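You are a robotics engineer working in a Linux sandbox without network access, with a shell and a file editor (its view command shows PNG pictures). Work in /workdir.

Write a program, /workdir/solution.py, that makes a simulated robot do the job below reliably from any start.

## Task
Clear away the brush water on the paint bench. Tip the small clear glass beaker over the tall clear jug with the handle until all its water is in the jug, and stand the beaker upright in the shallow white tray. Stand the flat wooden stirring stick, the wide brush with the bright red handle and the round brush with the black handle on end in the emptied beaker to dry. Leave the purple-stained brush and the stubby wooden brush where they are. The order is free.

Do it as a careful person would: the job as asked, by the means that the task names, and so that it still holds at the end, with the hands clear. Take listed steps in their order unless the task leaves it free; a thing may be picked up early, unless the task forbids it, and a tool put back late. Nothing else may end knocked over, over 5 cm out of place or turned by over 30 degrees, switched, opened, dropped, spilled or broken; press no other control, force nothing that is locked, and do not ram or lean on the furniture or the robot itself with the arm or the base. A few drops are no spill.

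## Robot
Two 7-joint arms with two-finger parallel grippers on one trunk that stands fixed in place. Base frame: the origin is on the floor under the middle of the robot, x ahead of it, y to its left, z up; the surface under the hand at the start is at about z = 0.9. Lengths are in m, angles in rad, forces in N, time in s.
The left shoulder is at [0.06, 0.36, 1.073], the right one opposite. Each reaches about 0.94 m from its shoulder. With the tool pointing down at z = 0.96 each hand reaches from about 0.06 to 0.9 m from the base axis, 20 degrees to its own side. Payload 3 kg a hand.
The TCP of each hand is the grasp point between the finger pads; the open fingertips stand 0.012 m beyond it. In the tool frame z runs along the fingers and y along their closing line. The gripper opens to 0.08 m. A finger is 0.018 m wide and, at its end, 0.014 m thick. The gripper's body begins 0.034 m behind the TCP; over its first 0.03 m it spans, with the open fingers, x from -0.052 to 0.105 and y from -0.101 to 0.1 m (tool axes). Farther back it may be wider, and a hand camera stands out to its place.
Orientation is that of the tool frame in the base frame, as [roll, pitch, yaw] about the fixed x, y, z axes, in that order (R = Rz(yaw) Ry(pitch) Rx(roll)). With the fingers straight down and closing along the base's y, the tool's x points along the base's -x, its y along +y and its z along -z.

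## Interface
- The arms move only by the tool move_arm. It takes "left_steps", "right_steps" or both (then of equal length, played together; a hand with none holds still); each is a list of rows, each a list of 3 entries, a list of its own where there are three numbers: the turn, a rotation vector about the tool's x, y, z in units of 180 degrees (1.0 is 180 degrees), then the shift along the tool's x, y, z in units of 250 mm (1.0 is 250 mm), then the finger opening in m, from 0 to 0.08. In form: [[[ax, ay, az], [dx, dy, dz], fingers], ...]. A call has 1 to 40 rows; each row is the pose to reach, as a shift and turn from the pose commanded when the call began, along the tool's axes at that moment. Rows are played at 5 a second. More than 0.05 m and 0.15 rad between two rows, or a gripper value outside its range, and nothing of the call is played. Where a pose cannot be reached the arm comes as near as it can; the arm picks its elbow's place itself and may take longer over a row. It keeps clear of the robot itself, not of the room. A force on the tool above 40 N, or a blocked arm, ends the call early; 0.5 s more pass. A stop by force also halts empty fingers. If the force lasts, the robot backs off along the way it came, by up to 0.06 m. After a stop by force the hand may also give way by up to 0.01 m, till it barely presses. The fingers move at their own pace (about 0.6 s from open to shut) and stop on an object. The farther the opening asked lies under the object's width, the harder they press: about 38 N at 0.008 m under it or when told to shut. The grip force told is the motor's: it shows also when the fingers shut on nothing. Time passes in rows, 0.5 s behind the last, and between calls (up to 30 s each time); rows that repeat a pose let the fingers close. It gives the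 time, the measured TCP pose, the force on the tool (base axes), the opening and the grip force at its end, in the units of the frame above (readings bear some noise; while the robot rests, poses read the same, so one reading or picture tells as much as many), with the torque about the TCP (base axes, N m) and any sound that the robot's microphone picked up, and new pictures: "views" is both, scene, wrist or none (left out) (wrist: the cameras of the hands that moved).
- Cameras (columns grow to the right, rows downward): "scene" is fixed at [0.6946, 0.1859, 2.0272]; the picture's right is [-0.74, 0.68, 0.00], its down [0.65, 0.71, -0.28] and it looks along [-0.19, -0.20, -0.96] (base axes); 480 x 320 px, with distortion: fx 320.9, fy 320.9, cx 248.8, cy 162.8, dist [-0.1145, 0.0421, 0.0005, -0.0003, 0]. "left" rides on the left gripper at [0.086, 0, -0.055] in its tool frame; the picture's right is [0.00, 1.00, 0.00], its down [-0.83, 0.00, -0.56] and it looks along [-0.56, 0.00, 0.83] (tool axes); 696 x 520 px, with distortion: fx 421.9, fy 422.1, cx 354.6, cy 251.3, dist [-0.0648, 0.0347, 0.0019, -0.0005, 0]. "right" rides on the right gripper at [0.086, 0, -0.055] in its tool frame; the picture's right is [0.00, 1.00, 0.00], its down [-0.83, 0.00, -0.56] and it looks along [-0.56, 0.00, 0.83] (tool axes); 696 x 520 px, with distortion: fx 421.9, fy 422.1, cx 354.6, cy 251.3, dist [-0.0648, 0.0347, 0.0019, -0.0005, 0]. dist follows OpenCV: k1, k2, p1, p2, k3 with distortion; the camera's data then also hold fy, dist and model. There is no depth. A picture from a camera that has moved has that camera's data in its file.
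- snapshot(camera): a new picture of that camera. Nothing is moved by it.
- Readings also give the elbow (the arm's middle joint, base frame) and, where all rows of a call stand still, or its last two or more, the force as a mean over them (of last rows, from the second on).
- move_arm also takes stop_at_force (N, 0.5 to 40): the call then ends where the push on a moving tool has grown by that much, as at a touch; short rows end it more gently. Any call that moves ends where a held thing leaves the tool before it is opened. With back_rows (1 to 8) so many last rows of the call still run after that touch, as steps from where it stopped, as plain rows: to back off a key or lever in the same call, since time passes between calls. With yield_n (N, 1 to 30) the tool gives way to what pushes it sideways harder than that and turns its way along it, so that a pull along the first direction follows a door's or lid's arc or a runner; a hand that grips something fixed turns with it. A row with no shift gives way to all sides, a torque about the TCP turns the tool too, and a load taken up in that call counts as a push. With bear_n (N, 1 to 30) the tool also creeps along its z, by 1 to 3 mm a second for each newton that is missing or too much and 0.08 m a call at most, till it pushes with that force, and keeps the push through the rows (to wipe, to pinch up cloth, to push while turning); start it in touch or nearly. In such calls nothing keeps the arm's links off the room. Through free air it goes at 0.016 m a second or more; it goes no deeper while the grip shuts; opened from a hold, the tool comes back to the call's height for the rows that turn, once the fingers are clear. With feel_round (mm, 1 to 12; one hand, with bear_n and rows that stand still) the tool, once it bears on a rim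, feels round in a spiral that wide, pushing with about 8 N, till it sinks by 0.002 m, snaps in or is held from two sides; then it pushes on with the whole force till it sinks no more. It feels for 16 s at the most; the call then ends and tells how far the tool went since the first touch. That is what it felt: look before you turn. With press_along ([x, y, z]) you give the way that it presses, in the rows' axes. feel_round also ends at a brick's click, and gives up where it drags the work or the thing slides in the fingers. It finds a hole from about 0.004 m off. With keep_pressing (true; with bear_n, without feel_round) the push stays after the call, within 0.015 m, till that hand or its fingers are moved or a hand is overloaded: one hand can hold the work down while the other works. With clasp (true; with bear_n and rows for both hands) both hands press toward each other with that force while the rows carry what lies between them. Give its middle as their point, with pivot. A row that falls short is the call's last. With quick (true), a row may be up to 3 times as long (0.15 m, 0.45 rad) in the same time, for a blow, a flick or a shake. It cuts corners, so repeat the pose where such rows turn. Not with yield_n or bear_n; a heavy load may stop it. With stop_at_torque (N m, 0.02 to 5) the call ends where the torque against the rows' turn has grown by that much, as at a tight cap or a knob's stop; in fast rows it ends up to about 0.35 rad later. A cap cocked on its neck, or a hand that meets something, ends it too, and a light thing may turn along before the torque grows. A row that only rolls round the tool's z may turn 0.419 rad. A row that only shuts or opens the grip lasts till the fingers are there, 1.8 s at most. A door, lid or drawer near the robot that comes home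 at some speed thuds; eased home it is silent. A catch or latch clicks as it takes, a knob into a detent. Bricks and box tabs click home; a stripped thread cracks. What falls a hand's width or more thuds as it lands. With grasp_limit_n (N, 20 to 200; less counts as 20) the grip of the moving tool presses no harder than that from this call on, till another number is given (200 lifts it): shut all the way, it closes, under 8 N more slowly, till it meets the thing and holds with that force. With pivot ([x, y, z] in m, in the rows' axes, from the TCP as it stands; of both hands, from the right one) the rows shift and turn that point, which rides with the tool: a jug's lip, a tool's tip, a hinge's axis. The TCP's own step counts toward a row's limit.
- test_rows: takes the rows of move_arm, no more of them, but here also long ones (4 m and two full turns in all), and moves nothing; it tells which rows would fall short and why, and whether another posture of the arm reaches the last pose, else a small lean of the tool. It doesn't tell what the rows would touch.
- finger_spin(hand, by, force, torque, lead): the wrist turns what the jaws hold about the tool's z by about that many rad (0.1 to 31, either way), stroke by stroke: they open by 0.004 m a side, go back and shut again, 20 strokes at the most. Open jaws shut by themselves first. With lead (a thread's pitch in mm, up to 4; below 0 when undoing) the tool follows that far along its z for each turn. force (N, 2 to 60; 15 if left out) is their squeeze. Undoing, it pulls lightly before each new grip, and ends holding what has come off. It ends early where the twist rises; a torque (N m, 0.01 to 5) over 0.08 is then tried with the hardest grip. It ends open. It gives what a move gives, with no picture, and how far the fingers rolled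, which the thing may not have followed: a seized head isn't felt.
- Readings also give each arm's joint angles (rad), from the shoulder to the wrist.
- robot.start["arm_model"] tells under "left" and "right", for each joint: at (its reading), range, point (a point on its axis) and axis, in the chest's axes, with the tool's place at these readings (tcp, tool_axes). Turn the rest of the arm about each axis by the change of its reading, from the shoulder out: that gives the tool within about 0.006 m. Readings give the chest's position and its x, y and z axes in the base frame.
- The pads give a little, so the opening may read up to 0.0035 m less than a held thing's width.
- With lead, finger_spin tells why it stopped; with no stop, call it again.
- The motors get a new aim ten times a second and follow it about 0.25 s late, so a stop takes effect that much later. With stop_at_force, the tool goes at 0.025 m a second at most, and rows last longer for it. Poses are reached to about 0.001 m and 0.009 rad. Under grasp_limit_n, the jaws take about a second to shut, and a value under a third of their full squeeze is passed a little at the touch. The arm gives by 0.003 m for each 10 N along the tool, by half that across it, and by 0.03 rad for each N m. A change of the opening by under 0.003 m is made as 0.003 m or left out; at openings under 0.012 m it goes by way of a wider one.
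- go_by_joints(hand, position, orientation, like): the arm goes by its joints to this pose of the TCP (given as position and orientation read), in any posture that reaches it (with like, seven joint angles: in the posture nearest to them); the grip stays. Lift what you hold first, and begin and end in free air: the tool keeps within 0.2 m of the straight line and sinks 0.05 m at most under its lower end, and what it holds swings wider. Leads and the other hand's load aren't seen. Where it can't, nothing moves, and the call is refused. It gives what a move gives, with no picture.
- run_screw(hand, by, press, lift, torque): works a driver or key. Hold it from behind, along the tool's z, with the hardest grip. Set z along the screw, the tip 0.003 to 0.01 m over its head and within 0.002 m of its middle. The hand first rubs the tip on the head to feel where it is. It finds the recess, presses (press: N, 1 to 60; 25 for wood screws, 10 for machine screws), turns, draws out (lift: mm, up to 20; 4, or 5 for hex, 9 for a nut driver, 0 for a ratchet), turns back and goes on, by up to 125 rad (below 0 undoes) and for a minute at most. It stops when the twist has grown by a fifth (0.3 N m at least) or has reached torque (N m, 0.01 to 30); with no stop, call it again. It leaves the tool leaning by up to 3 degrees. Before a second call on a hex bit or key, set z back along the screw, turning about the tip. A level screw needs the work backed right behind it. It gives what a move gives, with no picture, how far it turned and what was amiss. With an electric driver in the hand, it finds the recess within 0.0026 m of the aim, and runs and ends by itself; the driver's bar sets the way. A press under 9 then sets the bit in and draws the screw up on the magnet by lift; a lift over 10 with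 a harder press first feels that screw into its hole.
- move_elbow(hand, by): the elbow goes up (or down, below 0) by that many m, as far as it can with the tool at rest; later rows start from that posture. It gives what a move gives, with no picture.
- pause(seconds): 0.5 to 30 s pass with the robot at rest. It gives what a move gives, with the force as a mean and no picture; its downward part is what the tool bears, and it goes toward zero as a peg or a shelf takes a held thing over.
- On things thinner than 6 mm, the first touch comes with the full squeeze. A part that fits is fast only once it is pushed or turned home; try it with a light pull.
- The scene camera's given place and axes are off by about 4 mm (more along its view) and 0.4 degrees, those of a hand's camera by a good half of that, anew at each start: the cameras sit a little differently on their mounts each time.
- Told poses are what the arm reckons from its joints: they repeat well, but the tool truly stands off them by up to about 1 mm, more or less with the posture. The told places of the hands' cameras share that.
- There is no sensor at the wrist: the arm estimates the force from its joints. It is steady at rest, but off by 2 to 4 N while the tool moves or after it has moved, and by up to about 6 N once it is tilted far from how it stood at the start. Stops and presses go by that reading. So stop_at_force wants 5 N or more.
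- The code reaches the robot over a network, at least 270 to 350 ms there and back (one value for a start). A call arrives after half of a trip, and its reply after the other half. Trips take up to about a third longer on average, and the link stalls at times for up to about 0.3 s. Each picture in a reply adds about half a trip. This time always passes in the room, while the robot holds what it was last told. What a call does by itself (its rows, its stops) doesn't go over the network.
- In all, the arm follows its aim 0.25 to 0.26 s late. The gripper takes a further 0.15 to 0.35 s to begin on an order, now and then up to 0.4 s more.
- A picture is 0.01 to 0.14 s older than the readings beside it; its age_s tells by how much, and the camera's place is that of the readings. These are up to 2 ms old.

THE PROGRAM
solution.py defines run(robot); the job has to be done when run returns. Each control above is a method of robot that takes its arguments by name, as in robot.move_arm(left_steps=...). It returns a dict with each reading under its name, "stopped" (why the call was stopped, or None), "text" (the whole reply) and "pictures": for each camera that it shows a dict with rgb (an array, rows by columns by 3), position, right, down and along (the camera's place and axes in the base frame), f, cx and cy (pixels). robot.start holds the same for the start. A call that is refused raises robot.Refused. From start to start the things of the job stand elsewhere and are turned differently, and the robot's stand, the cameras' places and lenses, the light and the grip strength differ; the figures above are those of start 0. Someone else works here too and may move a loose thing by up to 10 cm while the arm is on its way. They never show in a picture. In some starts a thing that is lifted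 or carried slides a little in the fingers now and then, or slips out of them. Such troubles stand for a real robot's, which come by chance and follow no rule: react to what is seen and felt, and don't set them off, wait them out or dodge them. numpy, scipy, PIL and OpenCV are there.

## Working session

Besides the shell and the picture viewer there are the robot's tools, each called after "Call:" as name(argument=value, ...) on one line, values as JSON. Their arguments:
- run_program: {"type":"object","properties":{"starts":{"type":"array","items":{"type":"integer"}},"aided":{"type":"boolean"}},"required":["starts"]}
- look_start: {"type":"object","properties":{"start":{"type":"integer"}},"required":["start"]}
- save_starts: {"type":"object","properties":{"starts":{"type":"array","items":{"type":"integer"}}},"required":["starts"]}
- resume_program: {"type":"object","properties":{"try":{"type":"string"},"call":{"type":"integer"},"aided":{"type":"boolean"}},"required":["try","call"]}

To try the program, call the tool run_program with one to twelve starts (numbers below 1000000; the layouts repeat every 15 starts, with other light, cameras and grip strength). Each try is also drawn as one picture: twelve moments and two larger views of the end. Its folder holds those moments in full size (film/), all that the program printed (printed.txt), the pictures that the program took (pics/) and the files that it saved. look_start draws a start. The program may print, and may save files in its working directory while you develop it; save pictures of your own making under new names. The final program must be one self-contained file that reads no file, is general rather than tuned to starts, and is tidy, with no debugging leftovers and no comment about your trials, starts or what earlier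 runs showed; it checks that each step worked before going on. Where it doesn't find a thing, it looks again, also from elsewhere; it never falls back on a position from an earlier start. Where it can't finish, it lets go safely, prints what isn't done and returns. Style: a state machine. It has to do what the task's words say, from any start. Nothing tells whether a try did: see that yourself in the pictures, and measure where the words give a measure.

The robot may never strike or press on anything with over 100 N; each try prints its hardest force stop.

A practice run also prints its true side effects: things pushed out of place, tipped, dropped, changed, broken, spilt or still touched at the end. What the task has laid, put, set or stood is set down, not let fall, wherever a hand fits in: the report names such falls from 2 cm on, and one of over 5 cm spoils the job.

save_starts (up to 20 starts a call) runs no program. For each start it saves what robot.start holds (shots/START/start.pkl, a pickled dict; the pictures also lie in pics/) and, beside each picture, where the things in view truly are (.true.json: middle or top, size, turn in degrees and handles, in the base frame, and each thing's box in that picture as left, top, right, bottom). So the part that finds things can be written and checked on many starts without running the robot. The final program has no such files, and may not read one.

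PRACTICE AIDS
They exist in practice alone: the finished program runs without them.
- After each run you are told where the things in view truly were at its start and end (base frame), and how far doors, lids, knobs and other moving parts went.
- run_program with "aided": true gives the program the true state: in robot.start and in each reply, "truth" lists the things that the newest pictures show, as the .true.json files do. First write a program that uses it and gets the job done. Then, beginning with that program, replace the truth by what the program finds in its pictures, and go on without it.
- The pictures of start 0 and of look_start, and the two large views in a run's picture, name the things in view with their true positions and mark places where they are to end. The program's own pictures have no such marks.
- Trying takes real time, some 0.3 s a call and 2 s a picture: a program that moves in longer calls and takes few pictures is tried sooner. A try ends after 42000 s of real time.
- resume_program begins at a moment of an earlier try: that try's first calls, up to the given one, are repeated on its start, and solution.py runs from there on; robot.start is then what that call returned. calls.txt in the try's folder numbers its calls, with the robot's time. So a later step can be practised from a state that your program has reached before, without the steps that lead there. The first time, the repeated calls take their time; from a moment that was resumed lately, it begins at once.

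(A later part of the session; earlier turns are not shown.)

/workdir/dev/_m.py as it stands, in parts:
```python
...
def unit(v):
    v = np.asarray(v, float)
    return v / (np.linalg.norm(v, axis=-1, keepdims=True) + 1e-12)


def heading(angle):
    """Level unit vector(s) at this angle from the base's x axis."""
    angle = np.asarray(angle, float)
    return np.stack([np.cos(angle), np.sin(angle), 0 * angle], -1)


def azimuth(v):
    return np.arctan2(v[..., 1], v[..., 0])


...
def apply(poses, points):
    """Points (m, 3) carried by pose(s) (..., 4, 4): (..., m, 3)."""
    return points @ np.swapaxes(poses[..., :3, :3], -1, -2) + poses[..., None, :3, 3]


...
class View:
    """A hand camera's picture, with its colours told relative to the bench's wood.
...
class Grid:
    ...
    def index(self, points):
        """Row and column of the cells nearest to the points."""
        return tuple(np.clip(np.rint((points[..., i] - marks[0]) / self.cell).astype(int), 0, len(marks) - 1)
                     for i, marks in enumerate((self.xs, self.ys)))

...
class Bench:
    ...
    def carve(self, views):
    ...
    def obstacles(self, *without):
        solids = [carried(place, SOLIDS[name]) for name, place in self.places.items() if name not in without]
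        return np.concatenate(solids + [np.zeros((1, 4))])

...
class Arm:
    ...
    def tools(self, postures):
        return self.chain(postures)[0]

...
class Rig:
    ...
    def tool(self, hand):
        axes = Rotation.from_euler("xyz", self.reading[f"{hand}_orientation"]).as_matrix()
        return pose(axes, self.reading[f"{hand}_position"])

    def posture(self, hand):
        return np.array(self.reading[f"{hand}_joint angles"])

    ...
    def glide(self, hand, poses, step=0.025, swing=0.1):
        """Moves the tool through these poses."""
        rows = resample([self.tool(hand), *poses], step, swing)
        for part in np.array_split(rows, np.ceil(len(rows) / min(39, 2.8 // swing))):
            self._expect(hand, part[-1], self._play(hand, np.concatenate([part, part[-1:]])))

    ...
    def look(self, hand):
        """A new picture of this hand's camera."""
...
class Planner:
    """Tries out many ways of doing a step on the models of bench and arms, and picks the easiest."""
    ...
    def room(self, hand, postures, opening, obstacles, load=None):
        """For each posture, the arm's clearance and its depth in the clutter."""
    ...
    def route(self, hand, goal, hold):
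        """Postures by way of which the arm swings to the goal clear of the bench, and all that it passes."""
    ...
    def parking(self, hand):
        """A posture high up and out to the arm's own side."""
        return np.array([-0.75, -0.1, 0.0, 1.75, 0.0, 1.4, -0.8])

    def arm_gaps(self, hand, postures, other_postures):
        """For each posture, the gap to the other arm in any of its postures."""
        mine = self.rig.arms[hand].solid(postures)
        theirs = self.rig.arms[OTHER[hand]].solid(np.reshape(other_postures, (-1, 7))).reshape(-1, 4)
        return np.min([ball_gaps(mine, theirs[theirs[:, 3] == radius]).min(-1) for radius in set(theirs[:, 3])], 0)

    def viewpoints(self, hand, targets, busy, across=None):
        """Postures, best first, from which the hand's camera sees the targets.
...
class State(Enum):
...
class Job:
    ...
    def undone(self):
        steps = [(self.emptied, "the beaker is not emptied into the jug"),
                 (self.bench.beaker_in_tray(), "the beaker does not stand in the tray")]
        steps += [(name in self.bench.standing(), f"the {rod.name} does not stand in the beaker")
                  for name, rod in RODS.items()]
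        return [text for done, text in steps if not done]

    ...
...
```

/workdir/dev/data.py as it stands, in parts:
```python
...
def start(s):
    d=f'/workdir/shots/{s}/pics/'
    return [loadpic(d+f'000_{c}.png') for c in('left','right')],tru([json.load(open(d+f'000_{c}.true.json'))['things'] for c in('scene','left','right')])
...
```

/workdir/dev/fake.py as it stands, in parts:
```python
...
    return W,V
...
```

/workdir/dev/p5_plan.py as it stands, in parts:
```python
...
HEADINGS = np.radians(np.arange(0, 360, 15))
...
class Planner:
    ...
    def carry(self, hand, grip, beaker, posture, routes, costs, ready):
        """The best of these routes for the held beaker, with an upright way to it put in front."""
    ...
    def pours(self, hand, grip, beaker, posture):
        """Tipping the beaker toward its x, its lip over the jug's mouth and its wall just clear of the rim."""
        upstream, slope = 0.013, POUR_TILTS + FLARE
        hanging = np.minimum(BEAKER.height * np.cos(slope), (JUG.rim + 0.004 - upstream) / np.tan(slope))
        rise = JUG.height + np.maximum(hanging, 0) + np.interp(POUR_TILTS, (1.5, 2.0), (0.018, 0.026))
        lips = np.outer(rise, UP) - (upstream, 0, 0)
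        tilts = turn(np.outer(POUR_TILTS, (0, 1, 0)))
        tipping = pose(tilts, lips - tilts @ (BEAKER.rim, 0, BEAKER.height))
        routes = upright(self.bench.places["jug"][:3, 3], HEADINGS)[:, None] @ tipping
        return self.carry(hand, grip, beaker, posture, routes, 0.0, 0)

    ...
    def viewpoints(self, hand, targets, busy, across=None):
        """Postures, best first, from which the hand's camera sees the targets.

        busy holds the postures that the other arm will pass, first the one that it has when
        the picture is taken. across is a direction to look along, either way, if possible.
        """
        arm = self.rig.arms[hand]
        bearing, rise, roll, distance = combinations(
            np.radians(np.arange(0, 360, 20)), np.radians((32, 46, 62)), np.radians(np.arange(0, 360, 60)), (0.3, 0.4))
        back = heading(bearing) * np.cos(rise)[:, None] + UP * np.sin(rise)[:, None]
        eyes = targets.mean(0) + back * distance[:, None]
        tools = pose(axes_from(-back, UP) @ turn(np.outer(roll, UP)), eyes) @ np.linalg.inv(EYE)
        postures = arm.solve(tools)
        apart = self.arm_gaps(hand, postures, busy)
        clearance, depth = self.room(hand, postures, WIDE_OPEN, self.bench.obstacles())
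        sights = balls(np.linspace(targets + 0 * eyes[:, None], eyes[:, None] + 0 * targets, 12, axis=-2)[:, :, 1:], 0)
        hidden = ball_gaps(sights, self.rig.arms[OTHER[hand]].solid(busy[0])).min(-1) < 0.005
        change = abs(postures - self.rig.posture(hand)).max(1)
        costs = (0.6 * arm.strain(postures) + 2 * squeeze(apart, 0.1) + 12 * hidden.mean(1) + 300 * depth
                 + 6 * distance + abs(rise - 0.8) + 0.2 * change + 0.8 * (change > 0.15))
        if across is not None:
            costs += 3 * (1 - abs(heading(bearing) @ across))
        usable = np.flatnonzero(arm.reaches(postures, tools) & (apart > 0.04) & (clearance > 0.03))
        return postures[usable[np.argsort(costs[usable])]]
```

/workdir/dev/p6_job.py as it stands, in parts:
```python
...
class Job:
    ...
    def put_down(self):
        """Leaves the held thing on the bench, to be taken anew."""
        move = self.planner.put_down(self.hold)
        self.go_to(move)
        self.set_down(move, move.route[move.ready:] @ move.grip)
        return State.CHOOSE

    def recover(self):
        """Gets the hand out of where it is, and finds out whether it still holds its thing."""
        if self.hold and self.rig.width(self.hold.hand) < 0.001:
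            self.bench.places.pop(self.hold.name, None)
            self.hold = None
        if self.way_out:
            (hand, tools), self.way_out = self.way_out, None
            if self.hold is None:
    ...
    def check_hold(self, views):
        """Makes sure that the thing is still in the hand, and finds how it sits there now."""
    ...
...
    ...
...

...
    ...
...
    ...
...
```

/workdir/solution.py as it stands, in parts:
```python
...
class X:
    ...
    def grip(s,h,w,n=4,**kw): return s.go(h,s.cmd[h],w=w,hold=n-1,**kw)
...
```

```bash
            self.hold = Hold(hand, name, np.linalg.inv(found.pose) @ self.rig.tool(hand))

    # ------------------------------------------------------------ moving

    def make_way(self, hand, postures):
        """Parks the other arm if it stands in the way of these postures."""
        other = OTHER[hand]
        if self.planner.arm_gaps(hand, postures, self.rig.posture(other)).min() < 0.025:
            if self.hold and self.hold.hand == other:
                raise Trouble(f"the {other} arm is in the way")
            stops, passed = self.planner.route(other, self.planner.parking(other), self.hold)
            if self.planner.arm_gaps(other, passed, self.rig.posture(hand)).min() < 0:
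                raise Trouble("the arms are in each other's way")
            self.rig.swing(other, stops)

    def travel(self, hand, goal):
        if abs(goal - self.rig.posture(hand)).max() > 0.02:
            stops, passed = self.planner.route(hand, goal, self.hold)
            self.make_way(hand, passed)
            self.rig.swing(hand, stops)

    def watch(self, hand, targets, busy, across=None):
        """Takes a free hand to where its camera sees the targets, out of the other arm's way."""
        for goal in self.planner.viewpoints(hand, targets, busy, across)[:12]:
            if abs(goal - self.rig.posture(hand)).max() < 0.15:
                return
            stops, passed = self.planner.route(hand, goal, self.hold)
            if self.planner.arm_gaps(hand, passed, self.rig.posture(OTHER[hand])).min() > 0.025:
                self.rig.swing(hand, stops)
                return
        raise Trouble(f"the {hand} camera has nowhere to look from")

    def go_to(self, move, watched=None):
        """Takes the hand to where the move begins; the other hand goes to watch this thing first."""
        hand, upright_load = move.hand, self.hold and self.hold.name == "beaker"
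        stops, passed = ([], move.postures) if upright_load else self.planner.route(hand, move.postures[0], self.hold)
        passed = np.concatenate([move.postures[move.ready, None], move.postures, passed])
        if watched:
            foot = self.bench.places[watched][:3, 3]
            tool = move.route[move.ready] @ move.grip
            targets = np.array([foot + 0.02 * UP, foot + 0.08 * UP, move.route[move.ready, :3, 3] + 0.03 * UP])
            self.watch(OTHER[hand], targets, passed, None if upright_load else tool[:3, 1])
        self.make_way(hand, passed)
        self.rig.swing(hand, stops)
        if move.ready:
            self.rig.glide(hand, move.route[1:move.ready + 1] @ move.grip, 0.02 if upright_load else 0.015, 0.08)

    def line_up(self, plan, anchor):
        """Goes to the start of a move and looks; plans anew until things are as planned.

        Returns the move and the tool poses of the rest of it, corrected by what was seen.
        """
        for _ in range(4):
            move, before = plan(), self.bench.places[anchor]
            if self.hold is None:
                self.rig.fingers(move.hand, AJAR)
            self.go_to(move, anchor if self.hold else None)
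            views = [self.rig.look(move.hand)]
            if self.hold:
                views.append(self.rig.look(OTHER[move.hand]))
                self.check_hold(views)
            self.confirm(anchor, views[-1:])
            route = move.route[move.ready:]
            tools = self.bench.places[anchor] @ np.linalg.inv(before) @ route @ (self.hold or move).grip
            distance, angle = gap(tools, route @ move.grip)
            if distance.max() < 0.018 and angle.max() < 0.15:
                return move, tools
        raise Trouble(f"the {anchor} does not stay in place")

    def take(self, name, plan, widths):
        """Grips a thing and lifts it; widths is the range that the fingers must end in."""
        move, (_, near, grasp, lifted) = self.line_up(plan, name)
        hand = move.hand
        self.way_out = hand, [near, shifted(near, 0.05 * UP)]
        self.rig.glide(hand, [near], 0.015)
        self.unmoved(name, [self.rig.look(hand)])
        self.planner.failed.append(grasp)
        if self.rig.feel(hand, [grasp], 0.004) and gap(self.rig.tool(hand), grasp)[0] > 0.004:
            raise Trouble(f"the hand met something on its way to the {name}")
        if not widths[0] < self.rig.fingers(hand, 0.0) < widths[1]:
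            raise Trouble(f"the fingers did not close on the {name}")
        self.planner.failed.pop()
        self.hold = Hold(hand, name, move.grip)
        del self.bench.places[name]
        self.way_out = hand, [lifted]
        self.rig.glide(hand, [shifted(grasp, 0.01 * UP), lifted], 0.008)
        self.way_out = None
        if self.rig.width(hand) < widths[0]:
            raise Trouble(f"the {name} has slipped out")

    def lower(self, hand, approach, goal, back):
        """Feels the held thing down, against this direction, until it rests at about the goal."""
        touched = self.rig.feel(hand, [*approach, shifted(goal, 0.012 * back)], 0.005)
        if not touched:
            self.rig.feel(hand, [goal, shifted(goal, -0.008 * back)], 0.002, 5)
        if (self.rig.tool(hand) - goal)[2, 3] > 0.016:
            self.planner.failed.append(goal)
            raise Trouble("the held thing met something on its way down")

    def set_down(self, move, tools):
        hand, name, grip = self.hold
        self.way_out = hand, tools[:1]
        self.lower(hand, tools[:1], tools[-1], UP)
        resting = tools[-1] @ np.linalg.inv(grip)
        self.bench.places[name] = resting if name in RODS else upright(resting[:3, 3])
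        self.let_go([shifted(tools[-1], 0.05 * UP), shifted(tools[-1], 0.05 * UP - 0.04 * tools[-1][:3, 2])])

    def let_go(self, way_out):
        hand, self.hold = self.hold.hand, None
        self.way_out = hand, way_out
        self.rig.fingers(hand, AJAR)
        self.rig.glide(hand, way_out, 0.012)
        self.way_out = None


def run(robot):
    Job(robot).run()
E
cat > fake.py <<'E'
# kinematic stand-in: perception replaced by truth, to exercise the planner
from data import *; import time,sys,pickle,types
from scipy.spatial.transform import Rotation
M=module(0,1,2,3,4,5,6); np.set_printoptions(precision=2,suppress=True,linewidth=200)
class Refused(Exception): pass
class Robot:
    Refused=Refused
    def __init__(s,st):
        s.start=st; s.A={h:M.Arm(st,h) for h in M.HANDS}; s.q={h:np.array(st[h+'_joint angles']) for h in M.HANDS}; s.w=dict.fromkeys(M.HANDS,.08); s.t=0; s.n=0
    def rd(s,stop=None):
        o={'stopped':stop}; s.n+=1; s.t+=.8
        for h in M.HANDS:
            T=s.A[h].tools(s.q[h]); o[h+'_position']=T[:3,3]; o[h+'_orientation']=Rotation.from_matrix(T[:3,:3]).as_euler('xyz'); o[h+'_joint angles']=s.q[h]; o[h+'_gripper_width']=max(s.w[h],.006)
        return o
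    def move_arm(s,stop_at_force=None,**k):
        (key,rows),=k.items(); h=key[:-6]; A=s.A[h]; T0=A.tools(s.q[h]); assert len(rows)<=40; last=T0
        for t,d,w in rows:
            T=T0@M.pose(M.turn(np.array(t)*np.pi),np.array(d)*.25); g=M.gap(last,T); assert g[0]<.05 and g[1]<.15,g; last=T
            for _ in range(3): s.q[h]=np.clip(A.nudge(s.q[h],T),A.low-.08,A.high+.08)
            s.w[h]=w; s.t+=.2
        return s.rd()
    def go_by_joints(s,hand,position,orientation,like): s.q[hand]=np.array(like); s.t+=2; return s.rd()
    def pause(s,seconds): return s.rd()
def world(s,rng=None):
    P,T=survey(s+15); V=views(M,P)
    W={'beaker':M.upright(np.r_[T['beaker'],.9]),'jug':M.upright(np.r_[T['jug'],.9],T['handle']),'tray':M.upright(np.r_[T['tray'][0],.9],T['tray'][1])}
    for k,r in M.RODS.items(): W[k]=M.upright(np.r_[T[k][0],.9+r.thickness/2]-M.heading(T[k][1])*r.length/2,T[k][1])
    return W,V
def desc(name,m):
    T=m.route[m.ready]@m.grip; g=m.grip
    return f'{name}:{m.hand[0]} c{m.cost:.1f} az{np.degrees(M.azimuth(m.route[m.ready+1,:3,0])):.0f}'
def play(s,jig=None,verbose=False):
    W,V=world(s); R=Robot(pickle.load(open(f'/workdir/shots/{s}/start.pkl','rb'))); J=M.Job(R); log=[]
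    J.bench.places.update(W); J.bench.carve(V); J.bench.carve=lambda v:None
    if jig: jig(W,J)
    J.rig.look=lambda h:None; J.check_hold=lambda v:None; J.confirm=lambda n,v:None
    J.seek=lambda n,v,a:M.Found(J.bench.places.get(n,W[n]),1)
    def standing(n,v):
        p=J.last; foot=J.bench.places['beaker'][:3,3]; u=M.heading(M.azimuth(p[:3,0])); side=np.cross(M.UP,u); tip=p[:3,3]-foot; a=tip@side
        tip=side*a-u*np.sqrt(max(.027**2-a*a,0))+M.UP*.006; top=side*a*.7+u*np.sqrt(.031**2-a*a*.49)+M.UP*.09; d=M.unit(top-tip)
        return M.Found(M.rod_poses(np.r_[foot+tip,M.azimuth(d),np.arcsin(d[2])]),1)
    J.seek_standing=standing
    for f in ('take_beaker','pour','place_beaker','put_down','stand_rod','take_rod'):
        def w(*a,f=f,o=getattr(J.planner,f)):
            t=time.time(); r=o(*a); m=r[0] if f=='take_rod' else r
            if f=='stand_rod': J.last=m.route[-2]
            log.append(desc(f if f!='take_rod' else a[0],m)+('' if f!='take_rod' or r[1] else ' RELAY')+f' {time.time()-t:.0f}s'); return r
        setattr(J.planner,f,w)
    t=time.time(); J.run(); print(s,' | '.join(log),f'|| cpu {time.time()-t:.0f} robot {R.t:.0f} calls {R.n}',flush=True)
if __name__=='__main__':
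    for s in eval(sys.argv[1]): play(s)
E
OMP_NUM_THREADS=1 python3 fake.py '[0,1]'
```

```text
POUR: the left camera has nowhere to look from
POUR: the left camera has nowhere to look from
POUR: the left camera has nowhere to look from
POUR: the left camera has nowhere to look from
POUR: the left camera has nowhere to look from
POUR: the left camera has nowhere to look from
POUR: the left camera has nowhere to look from
POUR: the left camera has nowhere to look from
POUR: the left camera has nowhere to look from
POUR: the left camera has nowhere to look from
POUR: the left camera has nowhere to look from
POUR: the left camera has nowhere to look from
POUR: the left camera has nowhere to look from
POUR: the left camera has nowhere to look from
POUR: the left camera has nowhere to look from
POUR: the left camera has nowhere to look from
POUR: the left camera has nowhere to look from
POUR: the left camera has nowhere to look from
Not done: the beaker is not emptied into the jug; the beaker does not stand in the tray; the stirring stick does not stand in the beaker; the wide red brush does not stand in the beaker; the round black brush does not stand in the beaker
0 take_beaker:r c3.5 az105 1s | pour:r c0.9 az105 0s | pour:r c0.9 az105 0s | pour:r c0.9 az105 0s | put_down:r c0.6 az120 0s | take_beaker:r c2.9 az120 2s | pour:r c1.0 az105 0s | pour:r c1.0 az105 0s | pour:r c1.0 az105 0s | put_down:r c0.5 az120 0s | take_beaker:r c2.9 az120 2s | pour:r c1.0 az105 0s | pour:r c1.0 az105 0s | pour:r c1.0 az105 0s | put_down:r c0.5 az120 0s | take_beaker:r c2.9 az120 2s | pour:r c1.0 az105 0s | pour:r c1.0 az105 0s | pour:r c1.0 az105 0s | put_down:r c0.5 az120 0s | take_beaker:r c2.9 az120 2s | pour:r c1.0 az105 0s | pour:r c1.0 az105 0s | pour:r c1.0 az105 0s | put_down:r c0.5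 az120 0s | take_beaker:r c2.9 az120 2s | pour:r c1.0 az105 0s | pour:r c1.0 az105 0s | pour:r c1.0 az105 0s | put_down:r c0.5 az120 0s || cpu 23 robot 207 calls 75
POUR: the left camera has nowhere to look from
POUR: the left camera has nowhere to look from
POUR: the left camera has nowhere to look from
POUR: the left camera has nowhere to look from
POUR: the left camera has nowhere to look from
POUR: the left camera has nowhere to look from
POUR: the left camera has nowhere to look from
POUR: the left camera has nowhere to look from
POUR: the left camera has nowhere to look from
POUR: the left camera has nowhere to look from
POUR: the left camera has nowhere to look from
POUR: the left camera has nowhere to look from
POUR: the left camera has nowhere to look from
POUR: the left camera has nowhere to look from
POUR: the left camera has nowhere to look from
POUR: the left camera has nowhere to look from
POUR: the left camera has nowhere to look from
POUR: the left camera has nowhere to look from
Not done: the beaker is not emptied into the jug; the beaker does not stand in the tray; the stirring stick does not stand in the beaker; the wide red brush does not stand in the beaker; the round black brush does not stand in the beaker
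1 take_beaker:r c7.9 az45 1s | pour:r c1.2 az105 0s | pour:r c1.2 az105 0s | pour:r c1.2 az105 0s | put_down:r c1.7 az60 0s | take_beaker:r c7.4 az60 1s | pour:r c1.2 az105 0s | pour:r c1.2 az105 0s | pour:r c1.2 az105 0s | put_down:r c1.6 az60 0s | take_beaker:r c7.4 az60 1s | pour:r c1.2 az105 0s | pour:r c1.2 az105 0s | pour:r c1.2 az105 0s | put_down:r c1.6 az60 0s | take_beaker:r c7.4 az60 1s | pour:r c1.2 az105 0s | pour:r c1.2 az105 0s | pour:r c1.2 az105 0s | put_down:r c1.6 az60 0s | take_beaker:r c7.4 az60 1s | pour:r c1.2 az105 0s | pour:r c1.2 az105 0s | pour:r c1.2 az105 0s | put_down:r c1.6 az60 0s | take_beaker:r c7.4 az60 1s | pour:r c1.2 az105 0s | pour:r c1.2 az105 0s | pour:r c1.2 az105 0s | put_down:r c1.6 az60 0s || cpu 23 robot 206 calls 74
```

```bash
cd /workdir/dev; cat > t8.py <<'E'
from fake import *
W,V=world(0); R=Robot(pickle.load(open(f'/workdir/shots/0/start.pkl','rb'))); J=M.Job(R); J.bench.places.update(W); J.bench.carve(V)
P=J.planner; busy=np.array([J.rig.posture('right')]); t=np.array([[.7,-.1,.92],[.7,-.1,1.]])
print(len(P.viewpoints('left',t,busy)))
A=J.rig.arms['left']; print(np.linalg.det(M.EYE[:3,:3])); 
import inspect
q=np.array([A.REST]); print(P.arm_gaps('left',q,busy),P.room('left',q,.08,J.bench.obstacles()), A.tools(P.parking('left')), J.rig.arms['right'].tools(P.parking('left')))
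E
python3 t8.py
```

```text
221
0.9998988499999999
[0.1] (array([0.04]), array([0.])) [[-1.    0.05  0.07  0.46]
 [ 0.05  1.    0.06  0.73]
 [-0.06  0.07 -1.    1.25]
 [ 0.    0.    0.    1.  ]] [[-1.   -0.05  0.07  0.46]
 [-0.05  1.   -0.06 -0.73]
 [-0.06 -0.07 -1.    1.25]
 [ 0.    0.    0.    1.  ]]
```

```bash
cd /workdir/dev; sed -i 's/^EYE = .*/EYE = pose(axes_from((-0.5627, 0.0, 0.8266), (0.0, 1.0, 0.0)), (0.086, 0.0, -0.055))    # the camera in the tool frame/' p4_arm.py; cat > t8.py <<'E'
from fake import *
o=M.Planner.viewpoints
def vp(s,hand,t,busy,across=None):
    r=o(s,hand,t,busy,across); print(t,busy.shape,len(r), s.arm_gaps(hand,s.rig.posture(hand)[None],busy),s.arm_gaps(hand,s.rig.posture(hand)[None],s.rig.posture('right')))
    if len(r): print(s.rig.arms[hand].tools(r[0]))
    sys.exit()
M.Planner.viewpoints=vp
play(0)
E
python3 t8.py
```

```text
[[ 0.74 -0.11  0.92]
 [ 0.74 -0.11  0.98]
 [ 0.76 -0.16  1.09]] (47, 7) 0 [0.06] [0.1]
```

```bash
cd /workdir/dev; python3 - <<'E'
s=open('p5_plan.py').read()
s=s.replace('''            np.radians(np.arange(0, 360, 20)), np.radians((32, 46, 62)), np.radians(np.arange(0, 360, 60)), (0.3, 0.4))''','''            np.radians(np.arange(0, 360, 20)), np.radians((32, 46, 62)), np.radians(np.arange(0, 360, 60)),
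            (0.3, 0.4, 0.52))''')
s=s.replace('''        return self.carry(hand, grip, beaker, posture, routes, 0.0, 0)''','''        inward = heading(HEADINGS) @ unit(SHOULDERS[OTHER[hand]] - SHOULDERS[hand])
        return self.carry(hand, grip, beaker, posture, routes, 2 * np.maximum(inward, 0), 0)''')
open('p5_plan.py','w').write(s)
E
export OMP_NUM_THREADS=1; (python3 fake.py 'range(0,8)' > /tmp/a.txt 2>&1 &  sleep 2; python3 fake.py 'range(8,15)' > /tmp/b.txt 2>&1; wait); cat /tmp/a.txt /tmp/b.txt | uniq -c | cut -c1-420
```

```text
      1 The job is done.
      1 0 take_beaker:r c4.7 az15 2s | pour:r c2.6 az-60 0s | place_beaker:r c0.8 az-15 0s | stick:l c1.0 az139 2s | stand_rod:l c0.6 az60 0s | wide:r c2.7 az166 3s | stand_rod:r c2.0 az45 0s | round:r c1.8 az77 1s | stand_rod:r c1.6 az75 0s || cpu 16 robot 227 calls 79
      1 The job is done.
      1 1 take_beaker:r c9.1 az-60 1s | pour:r c1.5 az-60 0s | place_beaker:r c5.5 az0 0s | stick:l c1.3 az103 1s | stand_rod:l c0.7 az75 0s | wide:l c3.1 az157 3s | stand_rod:l c2.1 az60 0s | round:r c4.9 az24 1s | stand_rod:r c3.6 az90 0s || cpu 11 robot 269 calls 94
      3 STAND_ROD: the right camera has nowhere to look from
      1 The job is done.
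      1 2 take_beaker:r c7.0 az-30 1s | pour:r c2.9 az-45 0s | place_beaker:r c2.6 az0 0s | stick:l c1.2 az162 1s | stand_rod:l c0.7 az60 0s | wide:r c2.5 az151 3s | stand_rod:r c2.0 az45 0s | round:l c3.3 az-176 4s | stand_rod:l c2.6 az-135 1s | stand_rod:l c2.6 az-135 1s | stand_rod:l c2.6 az-135 1s | put_down:l c0.3 az-90 0s | round:r c2.5 az-90 3s | stand_rod:r c1.8 az75 0s || cpu 24 robot 270 calls 96
     18 STAND_ROD: the right camera has nowhere to look from
      1 Not done: the round black brush does not stand in the beaker
      1 3 take_beaker:r c4.3 az-45 2s | pour:r c2.2 az-60 0s | place_beaker:r c0.8 az-15 0s | stick:l c1.3 az-173 2s | stand_rod:l c0.8 az60 1s | wide:r c2.9 az-82 2s | stand_rod:r c2.1 az75 0s | round:l c3.6 az-180 3s | stand_rod:l c2.1 az-120 1s | stand_rod:l c2.1 az-120 1s | stand_rod:l c2.1 az-120 1s | put_down:l c0.4 az-120 0s | round:l c2.9 az-120 3s | stand_rod:l c2.7 az-105 1s | stand_rod:l c2.7 az-105 1s | s
      1 The job is done.
      1 4 take_beaker:r c5.0 az45 2s | pour:r c2.9 az-60 0s | place_beaker:r c0.9 az-15 0s | stick:l c1.1 az-174 2s | stand_rod:l c0.8 az60 0s | wide:r c13.3 az9 RELAY 0s | put_down:r c0.7 az90 0s | wide:r c2.2 az90 1s | stand_rod:r c2.0 az45 0s | round:r c2.2 az-113 1s | stand_rod:r c1.8 az75 0s || cpu 17 robot 265 calls 94
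      3 STAND_ROD: the right camera has nowhere to look from
      1 The job is done.
      1 5 take_beaker:l c5.6 az-45 3s | pour:l c2.4 az60 0s | place_beaker:l c1.5 az15 0s | stick:l c1.2 az178 3s | stand_rod:l c0.7 az60 1s | wide:r c4.0 az-40 2s | stand_rod:r c2.2 az75 0s | round:l c3.5 az-180 4s | stand_rod:l c2.0 az45 1s | stand_rod:l c2.0 az45 1s | stand_rod:l c2.0 az45 1s | put_down:l c0.5 az90 0s | round:r c2.0 az90 2s | stand_rod:r c1.6 az45 0s || cpu 29 robot 260 calls 92
      1 The job is done.
      1 6 take_beaker:r c4.5 az-15 2s | pour:r c1.1 az-45 0s | place_beaker:r c1.4 az-15 0s | stick:l c2.2 az-122 2s | stand_rod:l c0.9 az60 1s | wide:r c12.5 az32 RELAY 1s | put_down:r c2.0 az90 0s | wide:r c4.2 az90 3s | stand_rod:r c2.0 az45 0s | round:r c3.5 az180 1s | stand_rod:r c2.4 az75 0s || cpu 18 robot 273 calls 97
      1 The job is done.
      1 7 take_beaker:r c4.2 az0 2s | pour:r c1.3 az-45 0s | place_beaker:r c1.1 az0 0s | stick:l c1.1 az131 2s | stand_rod:l c0.7 az60 1s | wide:r c2.8 az-76 2s | stand_rod:r c2.0 az45 0s | round:r c1.9 az-64 1s | stand_rod:r c1.6 az75 0s || cpu 17 robot 238 calls 83
      1 The job is done.
      1 8 take_beaker:r c4.6 az15 1s | pour:r c2.7 az-60 0s | place_beaker:r c0.7 az-15 0s | stick:l c1.5 az24 2s | stand_rod:l c0.6 az60 0s | wide:l c3.6 az180 4s | stand_rod:l c2.2 az45 0s | round:l c3.0 az180 3s | stand_rod:l c1.8 az75 1s || cpu 18 robot 232 calls 81
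     18 STAND_ROD: the right camera has nowhere to look from
      1 Not done: the round black brush does not stand in the beaker
      1 9 take_beaker:r c6.3 az75 2s | pour:r c3.1 az-60 0s | place_beaker:r c2.1 az-15 0s | stick:l c1.3 az6 1s | stand_rod:l c0.7 az60 0s | wide:r c2.5 az156 2s | stand_rod:r c1.9 az45 0s | round:l c3.4 az180 2s | stand_rod:l c2.6 az-135 0s | stand_rod:l c2.6 az-135 0s | stand_rod:l c2.6 az-135 1s | put_down:l c0.3 az-120 0s | round:l c2.8 az-120 3s | stand_rod:l c2.6 az-135 1s | stand_rod:l c2.6 az-135 1s | stand_
      3 STAND_ROD: the right camera has nowhere to look from
      1 The job is done.
      1 10 take_beaker:r c6.7 az-45 1s | pour:r c3.1 az-60 0s | place_beaker:r c2.1 az-15 0s | stick:l c1.1 az101 2s | stand_rod:l c0.7 az60 0s | wide:l c8.3 az86 2s | stand_rod:l c2.1 az45 1s | stand_rod:l c2.1 az45 1s | stand_rod:l c2.1 az45 1s | put_down:l c0.2 az90 0s | wide:r c2.3 az90 2s | stand_rod:r c1.9 az45 0s | round:r c2.7 az70 1s | stand_rod:r c1.8 az75 0s || cpu 23 robot 270 calls 96
      1 The job is done.
      1 11 take_beaker:r c3.9 az-45 1s | pour:r c1.0 az-45 0s | place_beaker:r c0.9 az0 0s | stick:l c1.3 az175 2s | stand_rod:l c0.7 az60 1s | wide:r c2.7 az155 3s | stand_rod:r c2.0 az45 0s | round:r c1.8 az1 1s | stand_rod:r c1.6 az75 0s || cpu 18 robot 244 calls 85
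      3 STAND_ROD: the right camera has nowhere to look from
      5 TAKE_ROD: the left arm has no clear way
      3 INSPECT: the left arm has no clear way
      1 FINISH: the left arm has no clear way
      1 Not done: the round black brush does not stand in the beaker
      1 12 take_beaker:l c4.4 az-60 4s | pour:l c1.5 az30 0s | place_beaker:l c1.2 az15 0s | stick:l c4.8 az178 2s | stand_rod:l c0.7 az60 1s | wide:r c3.4 az-106 3s | stand_rod:r c2.3 az45 0s | round:l c3.8 az-180 3s | stand_rod:l c2.2 az-120 1s | stand_rod:l c2.2 az-120 1s | stand_rod:l c2.2 az-120 0s | put_down:l c3.2 az-90 0s | round:r c2.7 az-90 2s | round:r c2.7 az-90 1s | round:r c2.7 az-90 2s | round:r c2.7 a
      1 The job is done.
      1 13 take_beaker:r c4.8 az45 4s | pour:r c2.8 az-45 0s | place_beaker:r c0.9 az0 0s | stick:l c1.3 az-144 3s | stand_rod:l c0.8 az75 1s | wide:r c2.6 az-30 2s | stand_rod:r c2.0 az60 0s | round:r c2.0 az104 1s | stand_rod:r c1.7 az90 0s || cpu 19 robot 238 calls 83
      3 PLACE_BEAKER: the right camera has nowhere to look from
      1 The job is done.
      1 14 take_beaker:l c5.1 az15 3s | pour:l c1.2 az45 0s | place_beaker:l c1.8 az15 0s | place_beaker:l c1.8 az15 0s | place_beaker:l c1.8 az15 0s | put_down:l c1.1 az0 0s | take_beaker:r c2.2 az150 3s | place_beaker:r c1.2 az135 0s | stick:r c12.9 az-56 RELAY 1s | put_down:r c0.4 az-120 0s | stick:r c1.5 az-120 2s | stand_rod:r c1.3 az30 0s | wide:r c3.2 az-164 5s | stand_rod:r c2.5 az45 0s | round:r c3.7 az177 1
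```

```bash
cd /workdir/dev; python3 - <<'E'
s=open('p6_job.py').read()
a=s.index('    def go_to('); b=s.index('    def line_up(')
s=s[:a]+'''    def go_to(self, move):
        """Takes the hand to where it waits for the last look; a held beaker stays upright on the way."""
        level = self.hold and self.hold.name == "beaker"
        if not level:
            self.travel(move.hand, move.postures[0])
        self.make_way(move.hand, move.postures)
        if move.ready:
            self.rig.glide(move.hand, move.route[1:move.ready + 1] @ move.grip, 0.02 if level else 0.015, 0.08)

'''+s[b:]
s=s.replace('''            self.go_to(move, anchor if self.hold else None)
            views = [self.rig.look(move.hand)]
            if self.hold:
                views.append(self.rig.look(OTHER[move.hand]))
                self.check_hold(views)
''','''            self.go_to(move)
            if self.hold:
                targets = np.array([before[:3, 3] + 0.02 * UP, before[:3, 3] + 0.08 * UP,
                                    move.route[move.ready, :3, 3] + 0.03 * UP])
                across = self.rig.tool(move.hand)[:3, 1] if self.hold.name in RODS else None
                self.watch(OTHER[move.hand], targets, move.postures[move.ready:], across)
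            views = [self.rig.look(move.hand)]
            if self.hold:
                views.append(self.rig.look(OTHER[move.hand]))
                self.check_hold(views)
''')
open('p6_job.py','w').write(s)
E
export OMP_NUM_THREADS=1; (python3 fake.py 'range(0,8)' > /tmp/a.txt 2>&1 &  sleep 2; python3 fake.py 'range(8,15)' > /tmp/b.txt 2>&1; wait); cat /tmp/a.txt /tmp/b.txt | grep -v "job is done" | uniq -c | sed 's/ [0-9]s / /g; s/stand_rod/st/g; s/_beaker//g' | cut -c6-330
```

```text
 1 0 take:r c4.7 az15 | pour:r c2.6 az-60 | place:r c0.8 az-15 | stick:l c1.0 az139 | st:l c0.6 az60 | wide:r c2.6 az166 | st:r c2.0 az45 | round:r c1.8 az77 | st:r c1.6 az75 || cpu 16 robot 230 calls 80
 1 1 take:r c9.1 az-60 | pour:r c1.5 az-60 | place:r c5.5 az0 | stick:l c1.3 az103 | st:l c0.7 az75 | wide:l c3.1 az157 | st:l c2.1 az60 | round:r c4.8 az24 | st:r c3.6 az90 || cpu 18 robot 264 calls 92
 1 2 take:r c7.0 az-30 | pour:r c2.9 az-45 | place:r c2.6 az0 | stick:l c1.3 az162 | st:l c0.7 az60 | wide:r c2.5 az151 | st:r c2.0 az45 | round:l c3.3 az-176 | st:l c2.6 az-135 || cpu 21 robot 250 calls 87
 1 3 take:r c4.3 az-45 | pour:r c2.2 az-60 | place:r c0.8 az-15 | stick:l c1.0 az7 | st:l c0.6 az60 | wide:r c2.9 az-82 | st:r c2.1 az75 | round:l c3.6 az-180 | st:l c2.1 az-120 || cpu 18 robot 258 calls 90
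 1 4 take:r c5.0 az45 | pour:r c2.9 az-60 | place:r c0.9 az-15 | stick:l c1.0 az6 | st:l c0.6 az60 | wide:r c13.3 az9 RELAY | put_down:r c0.7 az90 | wide:r c2.2 az90 | st:r c2.0 az45 | round:r c2.2 az-113 | st:r c1.8 az75 || cpu 18 robot 265 calls 94
 1 5 take:l c5.6 az-45 | pour:l c2.4 az60 | place:l c1.5 az15 | stick:l c1.2 az178 | st:l c0.7 az60 | wide:r c4.2 az-40 | st:r c2.2 az75 | round:l c3.5 az-180 | st:l c2.0 az45 || cpu 21 robot 247 calls 86
 1 6 take:r c4.5 az-15 | pour:r c1.1 az-45 | place:r c1.4 az-15 | stick:l c2.3 az-122 | st:l c0.9 az60 | wide:r c12.6 az32 RELAY | put_down:r c2.0 az90 | wide:r c4.2 az90 | st:r c2.0 az45 | round:r c3.5 az180 | st:r c2.4 az75 || cpu 18 robot 287 calls 102
 3 POUR: the left camera has nowhere to look from
 1 7 take:r c4.2 az0 | pour:r c1.3 az-45 | pour:r c0.9 az-45 | pour:r c0.9 az-45 | put_down:r c1.0 az0 | take:r c4.0 az0 | pour:r c1.2 az-45 | place:r c1.1 az0 | stick:l c1.1 az131 | st:l c0.7 az60 | wide:r c2.8 az-76 | st:r c2.0 az45 | round:r c1.9 az-64 | st:r c1.6 az75 || cpu 23 robot 281 calls 98
 1 8 take:r c4.6 az15 | pour:r c2.7 az-60 | place:r c0.7 az-15 | stick:l c0.9 az24 | st:l c0.6 az60 | wide:l c3.6 az180 | st:l c2.2 az45 | round:l c3.0 az180 | st:l c1.8 az75 || cpu 22 robot 249 calls 87
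 1 9 take:r c6.3 az75 | pour:r c3.1 az-60 | place:r c2.1 az-15 | stick:l c1.0 az6 | st:l c0.7 az60 | wide:r c2.5 az156 | st:r c1.9 az45 | round:l c3.4 az180 | st:l c2.6 az-135 || cpu 20 robot 249 calls 87
 1 10 take:r c6.7 az-45 | pour:r c3.1 az-60 | place:r c2.1 az-15 | stick:l c1.0 az101 | st:l c0.7 az60 | wide:l c8.3 az86 | st:l c2.1 az45 | round:r c3.0 az70 | st:r c1.8 az75 || cpu 17 robot 240 calls 84
 1 11 take:r c3.9 az-45 | pour:r c1.0 az-45 | place:r c0.9 az0 | stick:l c1.3 az175 | st:l c0.7 az60 | wide:r c2.7 az155 | st:r c2.0 az45 | round:r c1.8 az1 | st:r c1.6 az75 || cpu 17 robot 255 calls 89
 1 12 take:l c4.4 az-60 | pour:l c1.5 az30 | place:l c1.2 az15 | stick:l c4.8 az178 | st:l c0.7 az60 | wide:r c3.0 az-106 | st:r c2.3 az45 | round:l c3.8 az-180 | st:l c2.2 az-120 || cpu 18 robot 255 calls 89
 1 13 take:r c4.8 az45 | pour:r c2.8 az-45 | place:r c0.9 az0 | stick:l c1.4 az-144 | st:l c0.8 az75 | wide:r c2.6 az-30 | st:r c2.0 az60 | round:r c2.0 az104 | st:r c1.7 az90 || cpu 12 robot 254 calls 89
 1 14 take:l c5.1 az15 | pour:l c1.2 az45 | place:l c1.8 az15 | stick:r c13.0 az-56 RELAY | put_down:r c0.4 az-120 | stick:r c1.5 az-120 | st:r c1.3 az30 | wide:r c3.2 az-164 | st:r c2.5 az45 | round:r c3.7 az177 | st:r c2.2 az15 || cpu 20 robot 271 calls 97
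```

```bash
cd /workdir/dev; cat > debug.py <<'E'


# ======== development logging (not part of the final program)
import pickle as _pk, time as _tm, traceback as _tb
_F=open('log.txt','w',buffering=1); _S={'truth':{},'pics':[],'t':0,'state':'','job':None}
np.set_printoptions(precision=1,suppress=True,linewidth=200)
_N={'glue size beaker':'beaker','water jug':'jug','white paint tray':'tray','stirring stick':'stick','wide wash brush':'wide','big round brush':'round'}
def _log(*a): print(f"{_S['t']:6.1f}",*a,file=_F)
def _cen(t,n):
    if n=='tray': return np.array(t['top'])
    c=np.array(t['centre']); return c-0.022*heading(np.radians(t['yaw'])) if n=='jug' else c
def _err(n,P):
    t=_S['truth'].get(n)
    mid={'beaker':(0,0,.045),'jug':(0,0,.07),'tray':(0,0,.004)}.get(n) or (RODS[n].length/2,0,0); c=apply(P,np.array([mid],float))[0]
    o=f'at {c[0]:.3f},{c[1]:.3f},{c[2]:.3f}'
    if n in RODS: o+=f' az {np.degrees(azimuth(P[:3,0])):.0f} rise {np.degrees(np.arcsin(P[2,0])):.0f}'
    if n=='beaker': o+=f' tilt {np.degrees(np.arccos(min(P[2,2],1))):.0f}'
    return o if t is None else o+f" err {(c-_cen(t,n))*1000} T yaw {t['yaw']} tilt {t.get('tilt')}"
class _Spy:
    def __init__(s,r): s.r=r; s.start=r.start; s.Refused=r.Refused
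    def __getattr__(s,k):
        def f(**a):
            r=getattr(s.r,k)(**a); _S['t']=r.get('time',_S['t'])
            if k=='snapshot':
                for t in r.get('truth') or []:
                    n=_N.get(t['name'])
                    if n:
                        o=_S['truth'].get(n); J=_S['job']
                        if o and np.linalg.norm(_cen(o,n)-_cen(t,n))>.008 and not (J.hold and J.hold.name==n): _log('   TRUTH moved',n,_cen(o,n)*1000,'->',_cen(t,n)*1000,t['yaw'],t.get('tilt'))
                        _S['truth'][n]=t
            else:
                if r.get('stopped'): _log('   STOP',k,r['stopped'][:150])
                for l in r['text'].split('\n'):
                    if 'sound' in l or 'short' in l: _log('   TEXT',l[:200])
            return r
        return f
def _wrap(o,n,after):
    g=o[n] if isinstance(o,dict) else getattr(o,n)
    def f(*a,**k):
        r=g(*a,**k); after(r,*a); return r
    o.__setitem__(n,f) if isinstance(o,dict) else setattr(o,n,f)
_V=View.__init__
def _vi(s,p,solids,wood=None):
    _V(s,p,solids,wood); J=_S['job']; s.n=len(_S['pics'])
    _S['pics'].append(dict(solids=solids,wood=wood,state=_S['state'],truth=dict(_S['truth']),hold=J.hold and tuple(J.hold),places=dict(J.bench.places),aim=J.aim,tools={h:J.rig.tool(h) for h in HANDS},t=_S['t']))
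View.__init__=_vi
_ns=lambda v:[x.n for x in v][:3]
_wrap(Job,'refit',lambda r,s,n,v:_log('  refit',n,_ns(v),f'{r.score:.2f}',_err(n,r.pose)))
_wrap(Job,'seek',lambda r,s,n,v,a:_log('  seek',n,_ns(v),r and f'{r.score:.2f} '+_err(n,r.pose)))
_wrap(globals(),'find_standing_rod',lambda r,v,rod,f:(lambda n:_log('  standing',n,_ns(v),f'{r.score:.2f}',_err(n,r.pose)))([k for k in RODS if RODS[k] is rod][0]))
_wrap(globals(),'fit_held',lambda r,v,n,tool,grip:_log('  held',n,_ns(v),f'{r.score:.2f}',_err(n,r.pose),'change',np.array(gap(r.pose,tool@np.linalg.inv(grip)))*(1000,57.3),'| nominal',_err(n,tool@np.linalg.inv(grip)).split('err')[-1].split('T')[0]))
_wrap(Rig,'fingers',lambda r,s,h,o:o==0 and _log('  shut',h,r,s.reading[h+'_finger_force']))
_wrap(Rig,'feel',lambda r,s,h,p,*a:_log('  feel',h,r,(s.tool(h)-p[-1])[:3,3]*1000,s.reading[h+'_contact_force']))
_wrap(Job,'go_to',lambda r,s,m:_log('  move',m.hand,f'cost {m.cost:.1f} az {np.degrees(azimuth(m.route[m.ready+1,:3,0])):.0f} grip',m.grip[:3,3]*1000,f'dq {abs(m.postures[m.ready]-s.rig.posture(m.hand)).max():.2f}'))
def _state(n):
    g=getattr(Job,n)
    def f(s):
        _S['state']=n
        if n!='choose': _log(n.upper(),s.aim)
        try: return g(s)
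        except Trouble as e: _log('!!! TROUBLE',e); raise
    setattr(Job,n,f)
for _s in State:
    if _s is not State.DONE: _state(_s.name.lower())
def run(robot):
    t=_tm.time(); _S['job']=J=Job(_Spy(robot))
    try: J.run()
    except Exception: _log(_tb.format_exc()); raise
    finally: _log('END',J.undone(),f'real {_tm.time()-t:.0f}s'); _pk.dump(_S['pics'],open('views.pkl','wb'))
E
cat > build.sh <<'E'
#!/bin/bash
cd /workdir/dev; cat p0_*.py p1_*.py p2_*.py p3_*.py p4_*.py p5_*.py p6_*.py > ../solution.py; [ "$1" = final ] || cat debug.py >> ../solution.py; python3 -m py_compile ../solution.py && wc -l ../solution.py; rm -rf ../__pycache__
E
chmod +x build.sh; ./build.sh; df -h /workdir | tail -1
```

```text
1736 ../solution.py
/dev/vda        252G  1.7G   80G   3% /
```

Call:
run_program(starts=[0], aided=true)

```text
start 0: the program ran to its end; ended at 185 s after 82 calls; force stops 0; side effects: none; picture: runs/008_start0/film.png
truly, at the start (base frame, m): glue size beaker middle [0.705, -0.27, 0.945], turned 8.0 degrees; water jug middle [0.742, -0.091, 0.97], turned 90.0 degrees; white paint tray top [0.57, 0.251, 0.903], turned -177.0 degrees; stirring stick middle [0.563, -0.005, 0.902], turned 139.0 degrees; size beaker top [0.705, -0.27, 0.904], turned 8.0 degrees; wide wash brush middle [0.58, -0.118, 0.907], turned 166.0 degrees; big round brush middle [0.508, -0.331, 0.907], turned 77.0 degrees; paint tray middle [0.57, 0.251, 0.912], turned -177.0 degrees
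truly, at the end (base frame, m): glue size beaker middle [0.572, 0.255, 0.949], turned -22.0 degrees; water jug middle [0.742, -0.091, 0.97], turned 91.0 degrees; white paint tray top [0.57, 0.251, 0.903], turned -177.0 degrees; stirring stick middle [0.563, -0.005, 0.902], turned 139.0 degrees; size beaker top [0.572, 0.255, 0.908], turned -22.0 degrees; wide wash brush middle [0.58, -0.118, 0.907], turned 166.0 degrees; big round brush middle [0.508, -0.331, 0.907], turned 77.0 degrees; microwave door middle [0.548, -1.034, 1.051], turned to 0.0 degrees (shut 0.0, open 100.0); clogged stencil brush middle [0.68, -0.66, 0.97], turned 180.0 degrees; paint-stained brush middle [0.61, -0.631, 0.907], turned -179.0 degrees; small canvas middle [0.58, 0.51, 0.909], turned -90.0 degrees; paint cup middle [0.72, 0.65, 0.93], turned -180.0 degrees
truly, parts that move: wax warmer switch turns from -7 (shut) to 7 (open) degrees: -7 at the start, -7 to -7 on the way, -7 at the end; wax warmer dial turns from 0 (shut) to 120 (open) degrees: 0 at the start, 0 to 0 on the way, 0 at the end; stirrer speed dial turns from 0 (shut) to 120 (open) degrees: 0 at the start, 0 to 0 on the way, 0 at the end; tube wringer sled slides from 0 (shut) to 75 (open) mm: 0 at the start, 0 to 0 on the way, 0 at the end; tube wringer crank turns from 0 (shut) to 720 (open) degrees: 0 at the start, 0 to 0 on the way, 0 at the end; tube wringer roller turns from 0 (shut) to 200 (open) degrees: 0 at the start, 0 to 0 on the way, 0 at the end; microwave door turns from 0 (shut) to 100 (open) degrees: 0 at the start, 0 to 0 on the way, 0 at the end
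TAKE_ROD: the stick is not where it was
TAKE_BEAKER: there is no clear way to take the beaker
TAKE_BEAKER: there is no clear way to take the beaker
TAKE_BEAKER: there is no clear way to take the beaker
TAKE_BEAKER: there is no clear way to take the beaker
TAKE_BEAKER: there is no clear way to take the beaker
Not done: the beaker does not stand in the tray; the stirring stick does not stand in the beaker; the wide red brush does not stand in the beaker; the round black brush does not stand in the beaker
```

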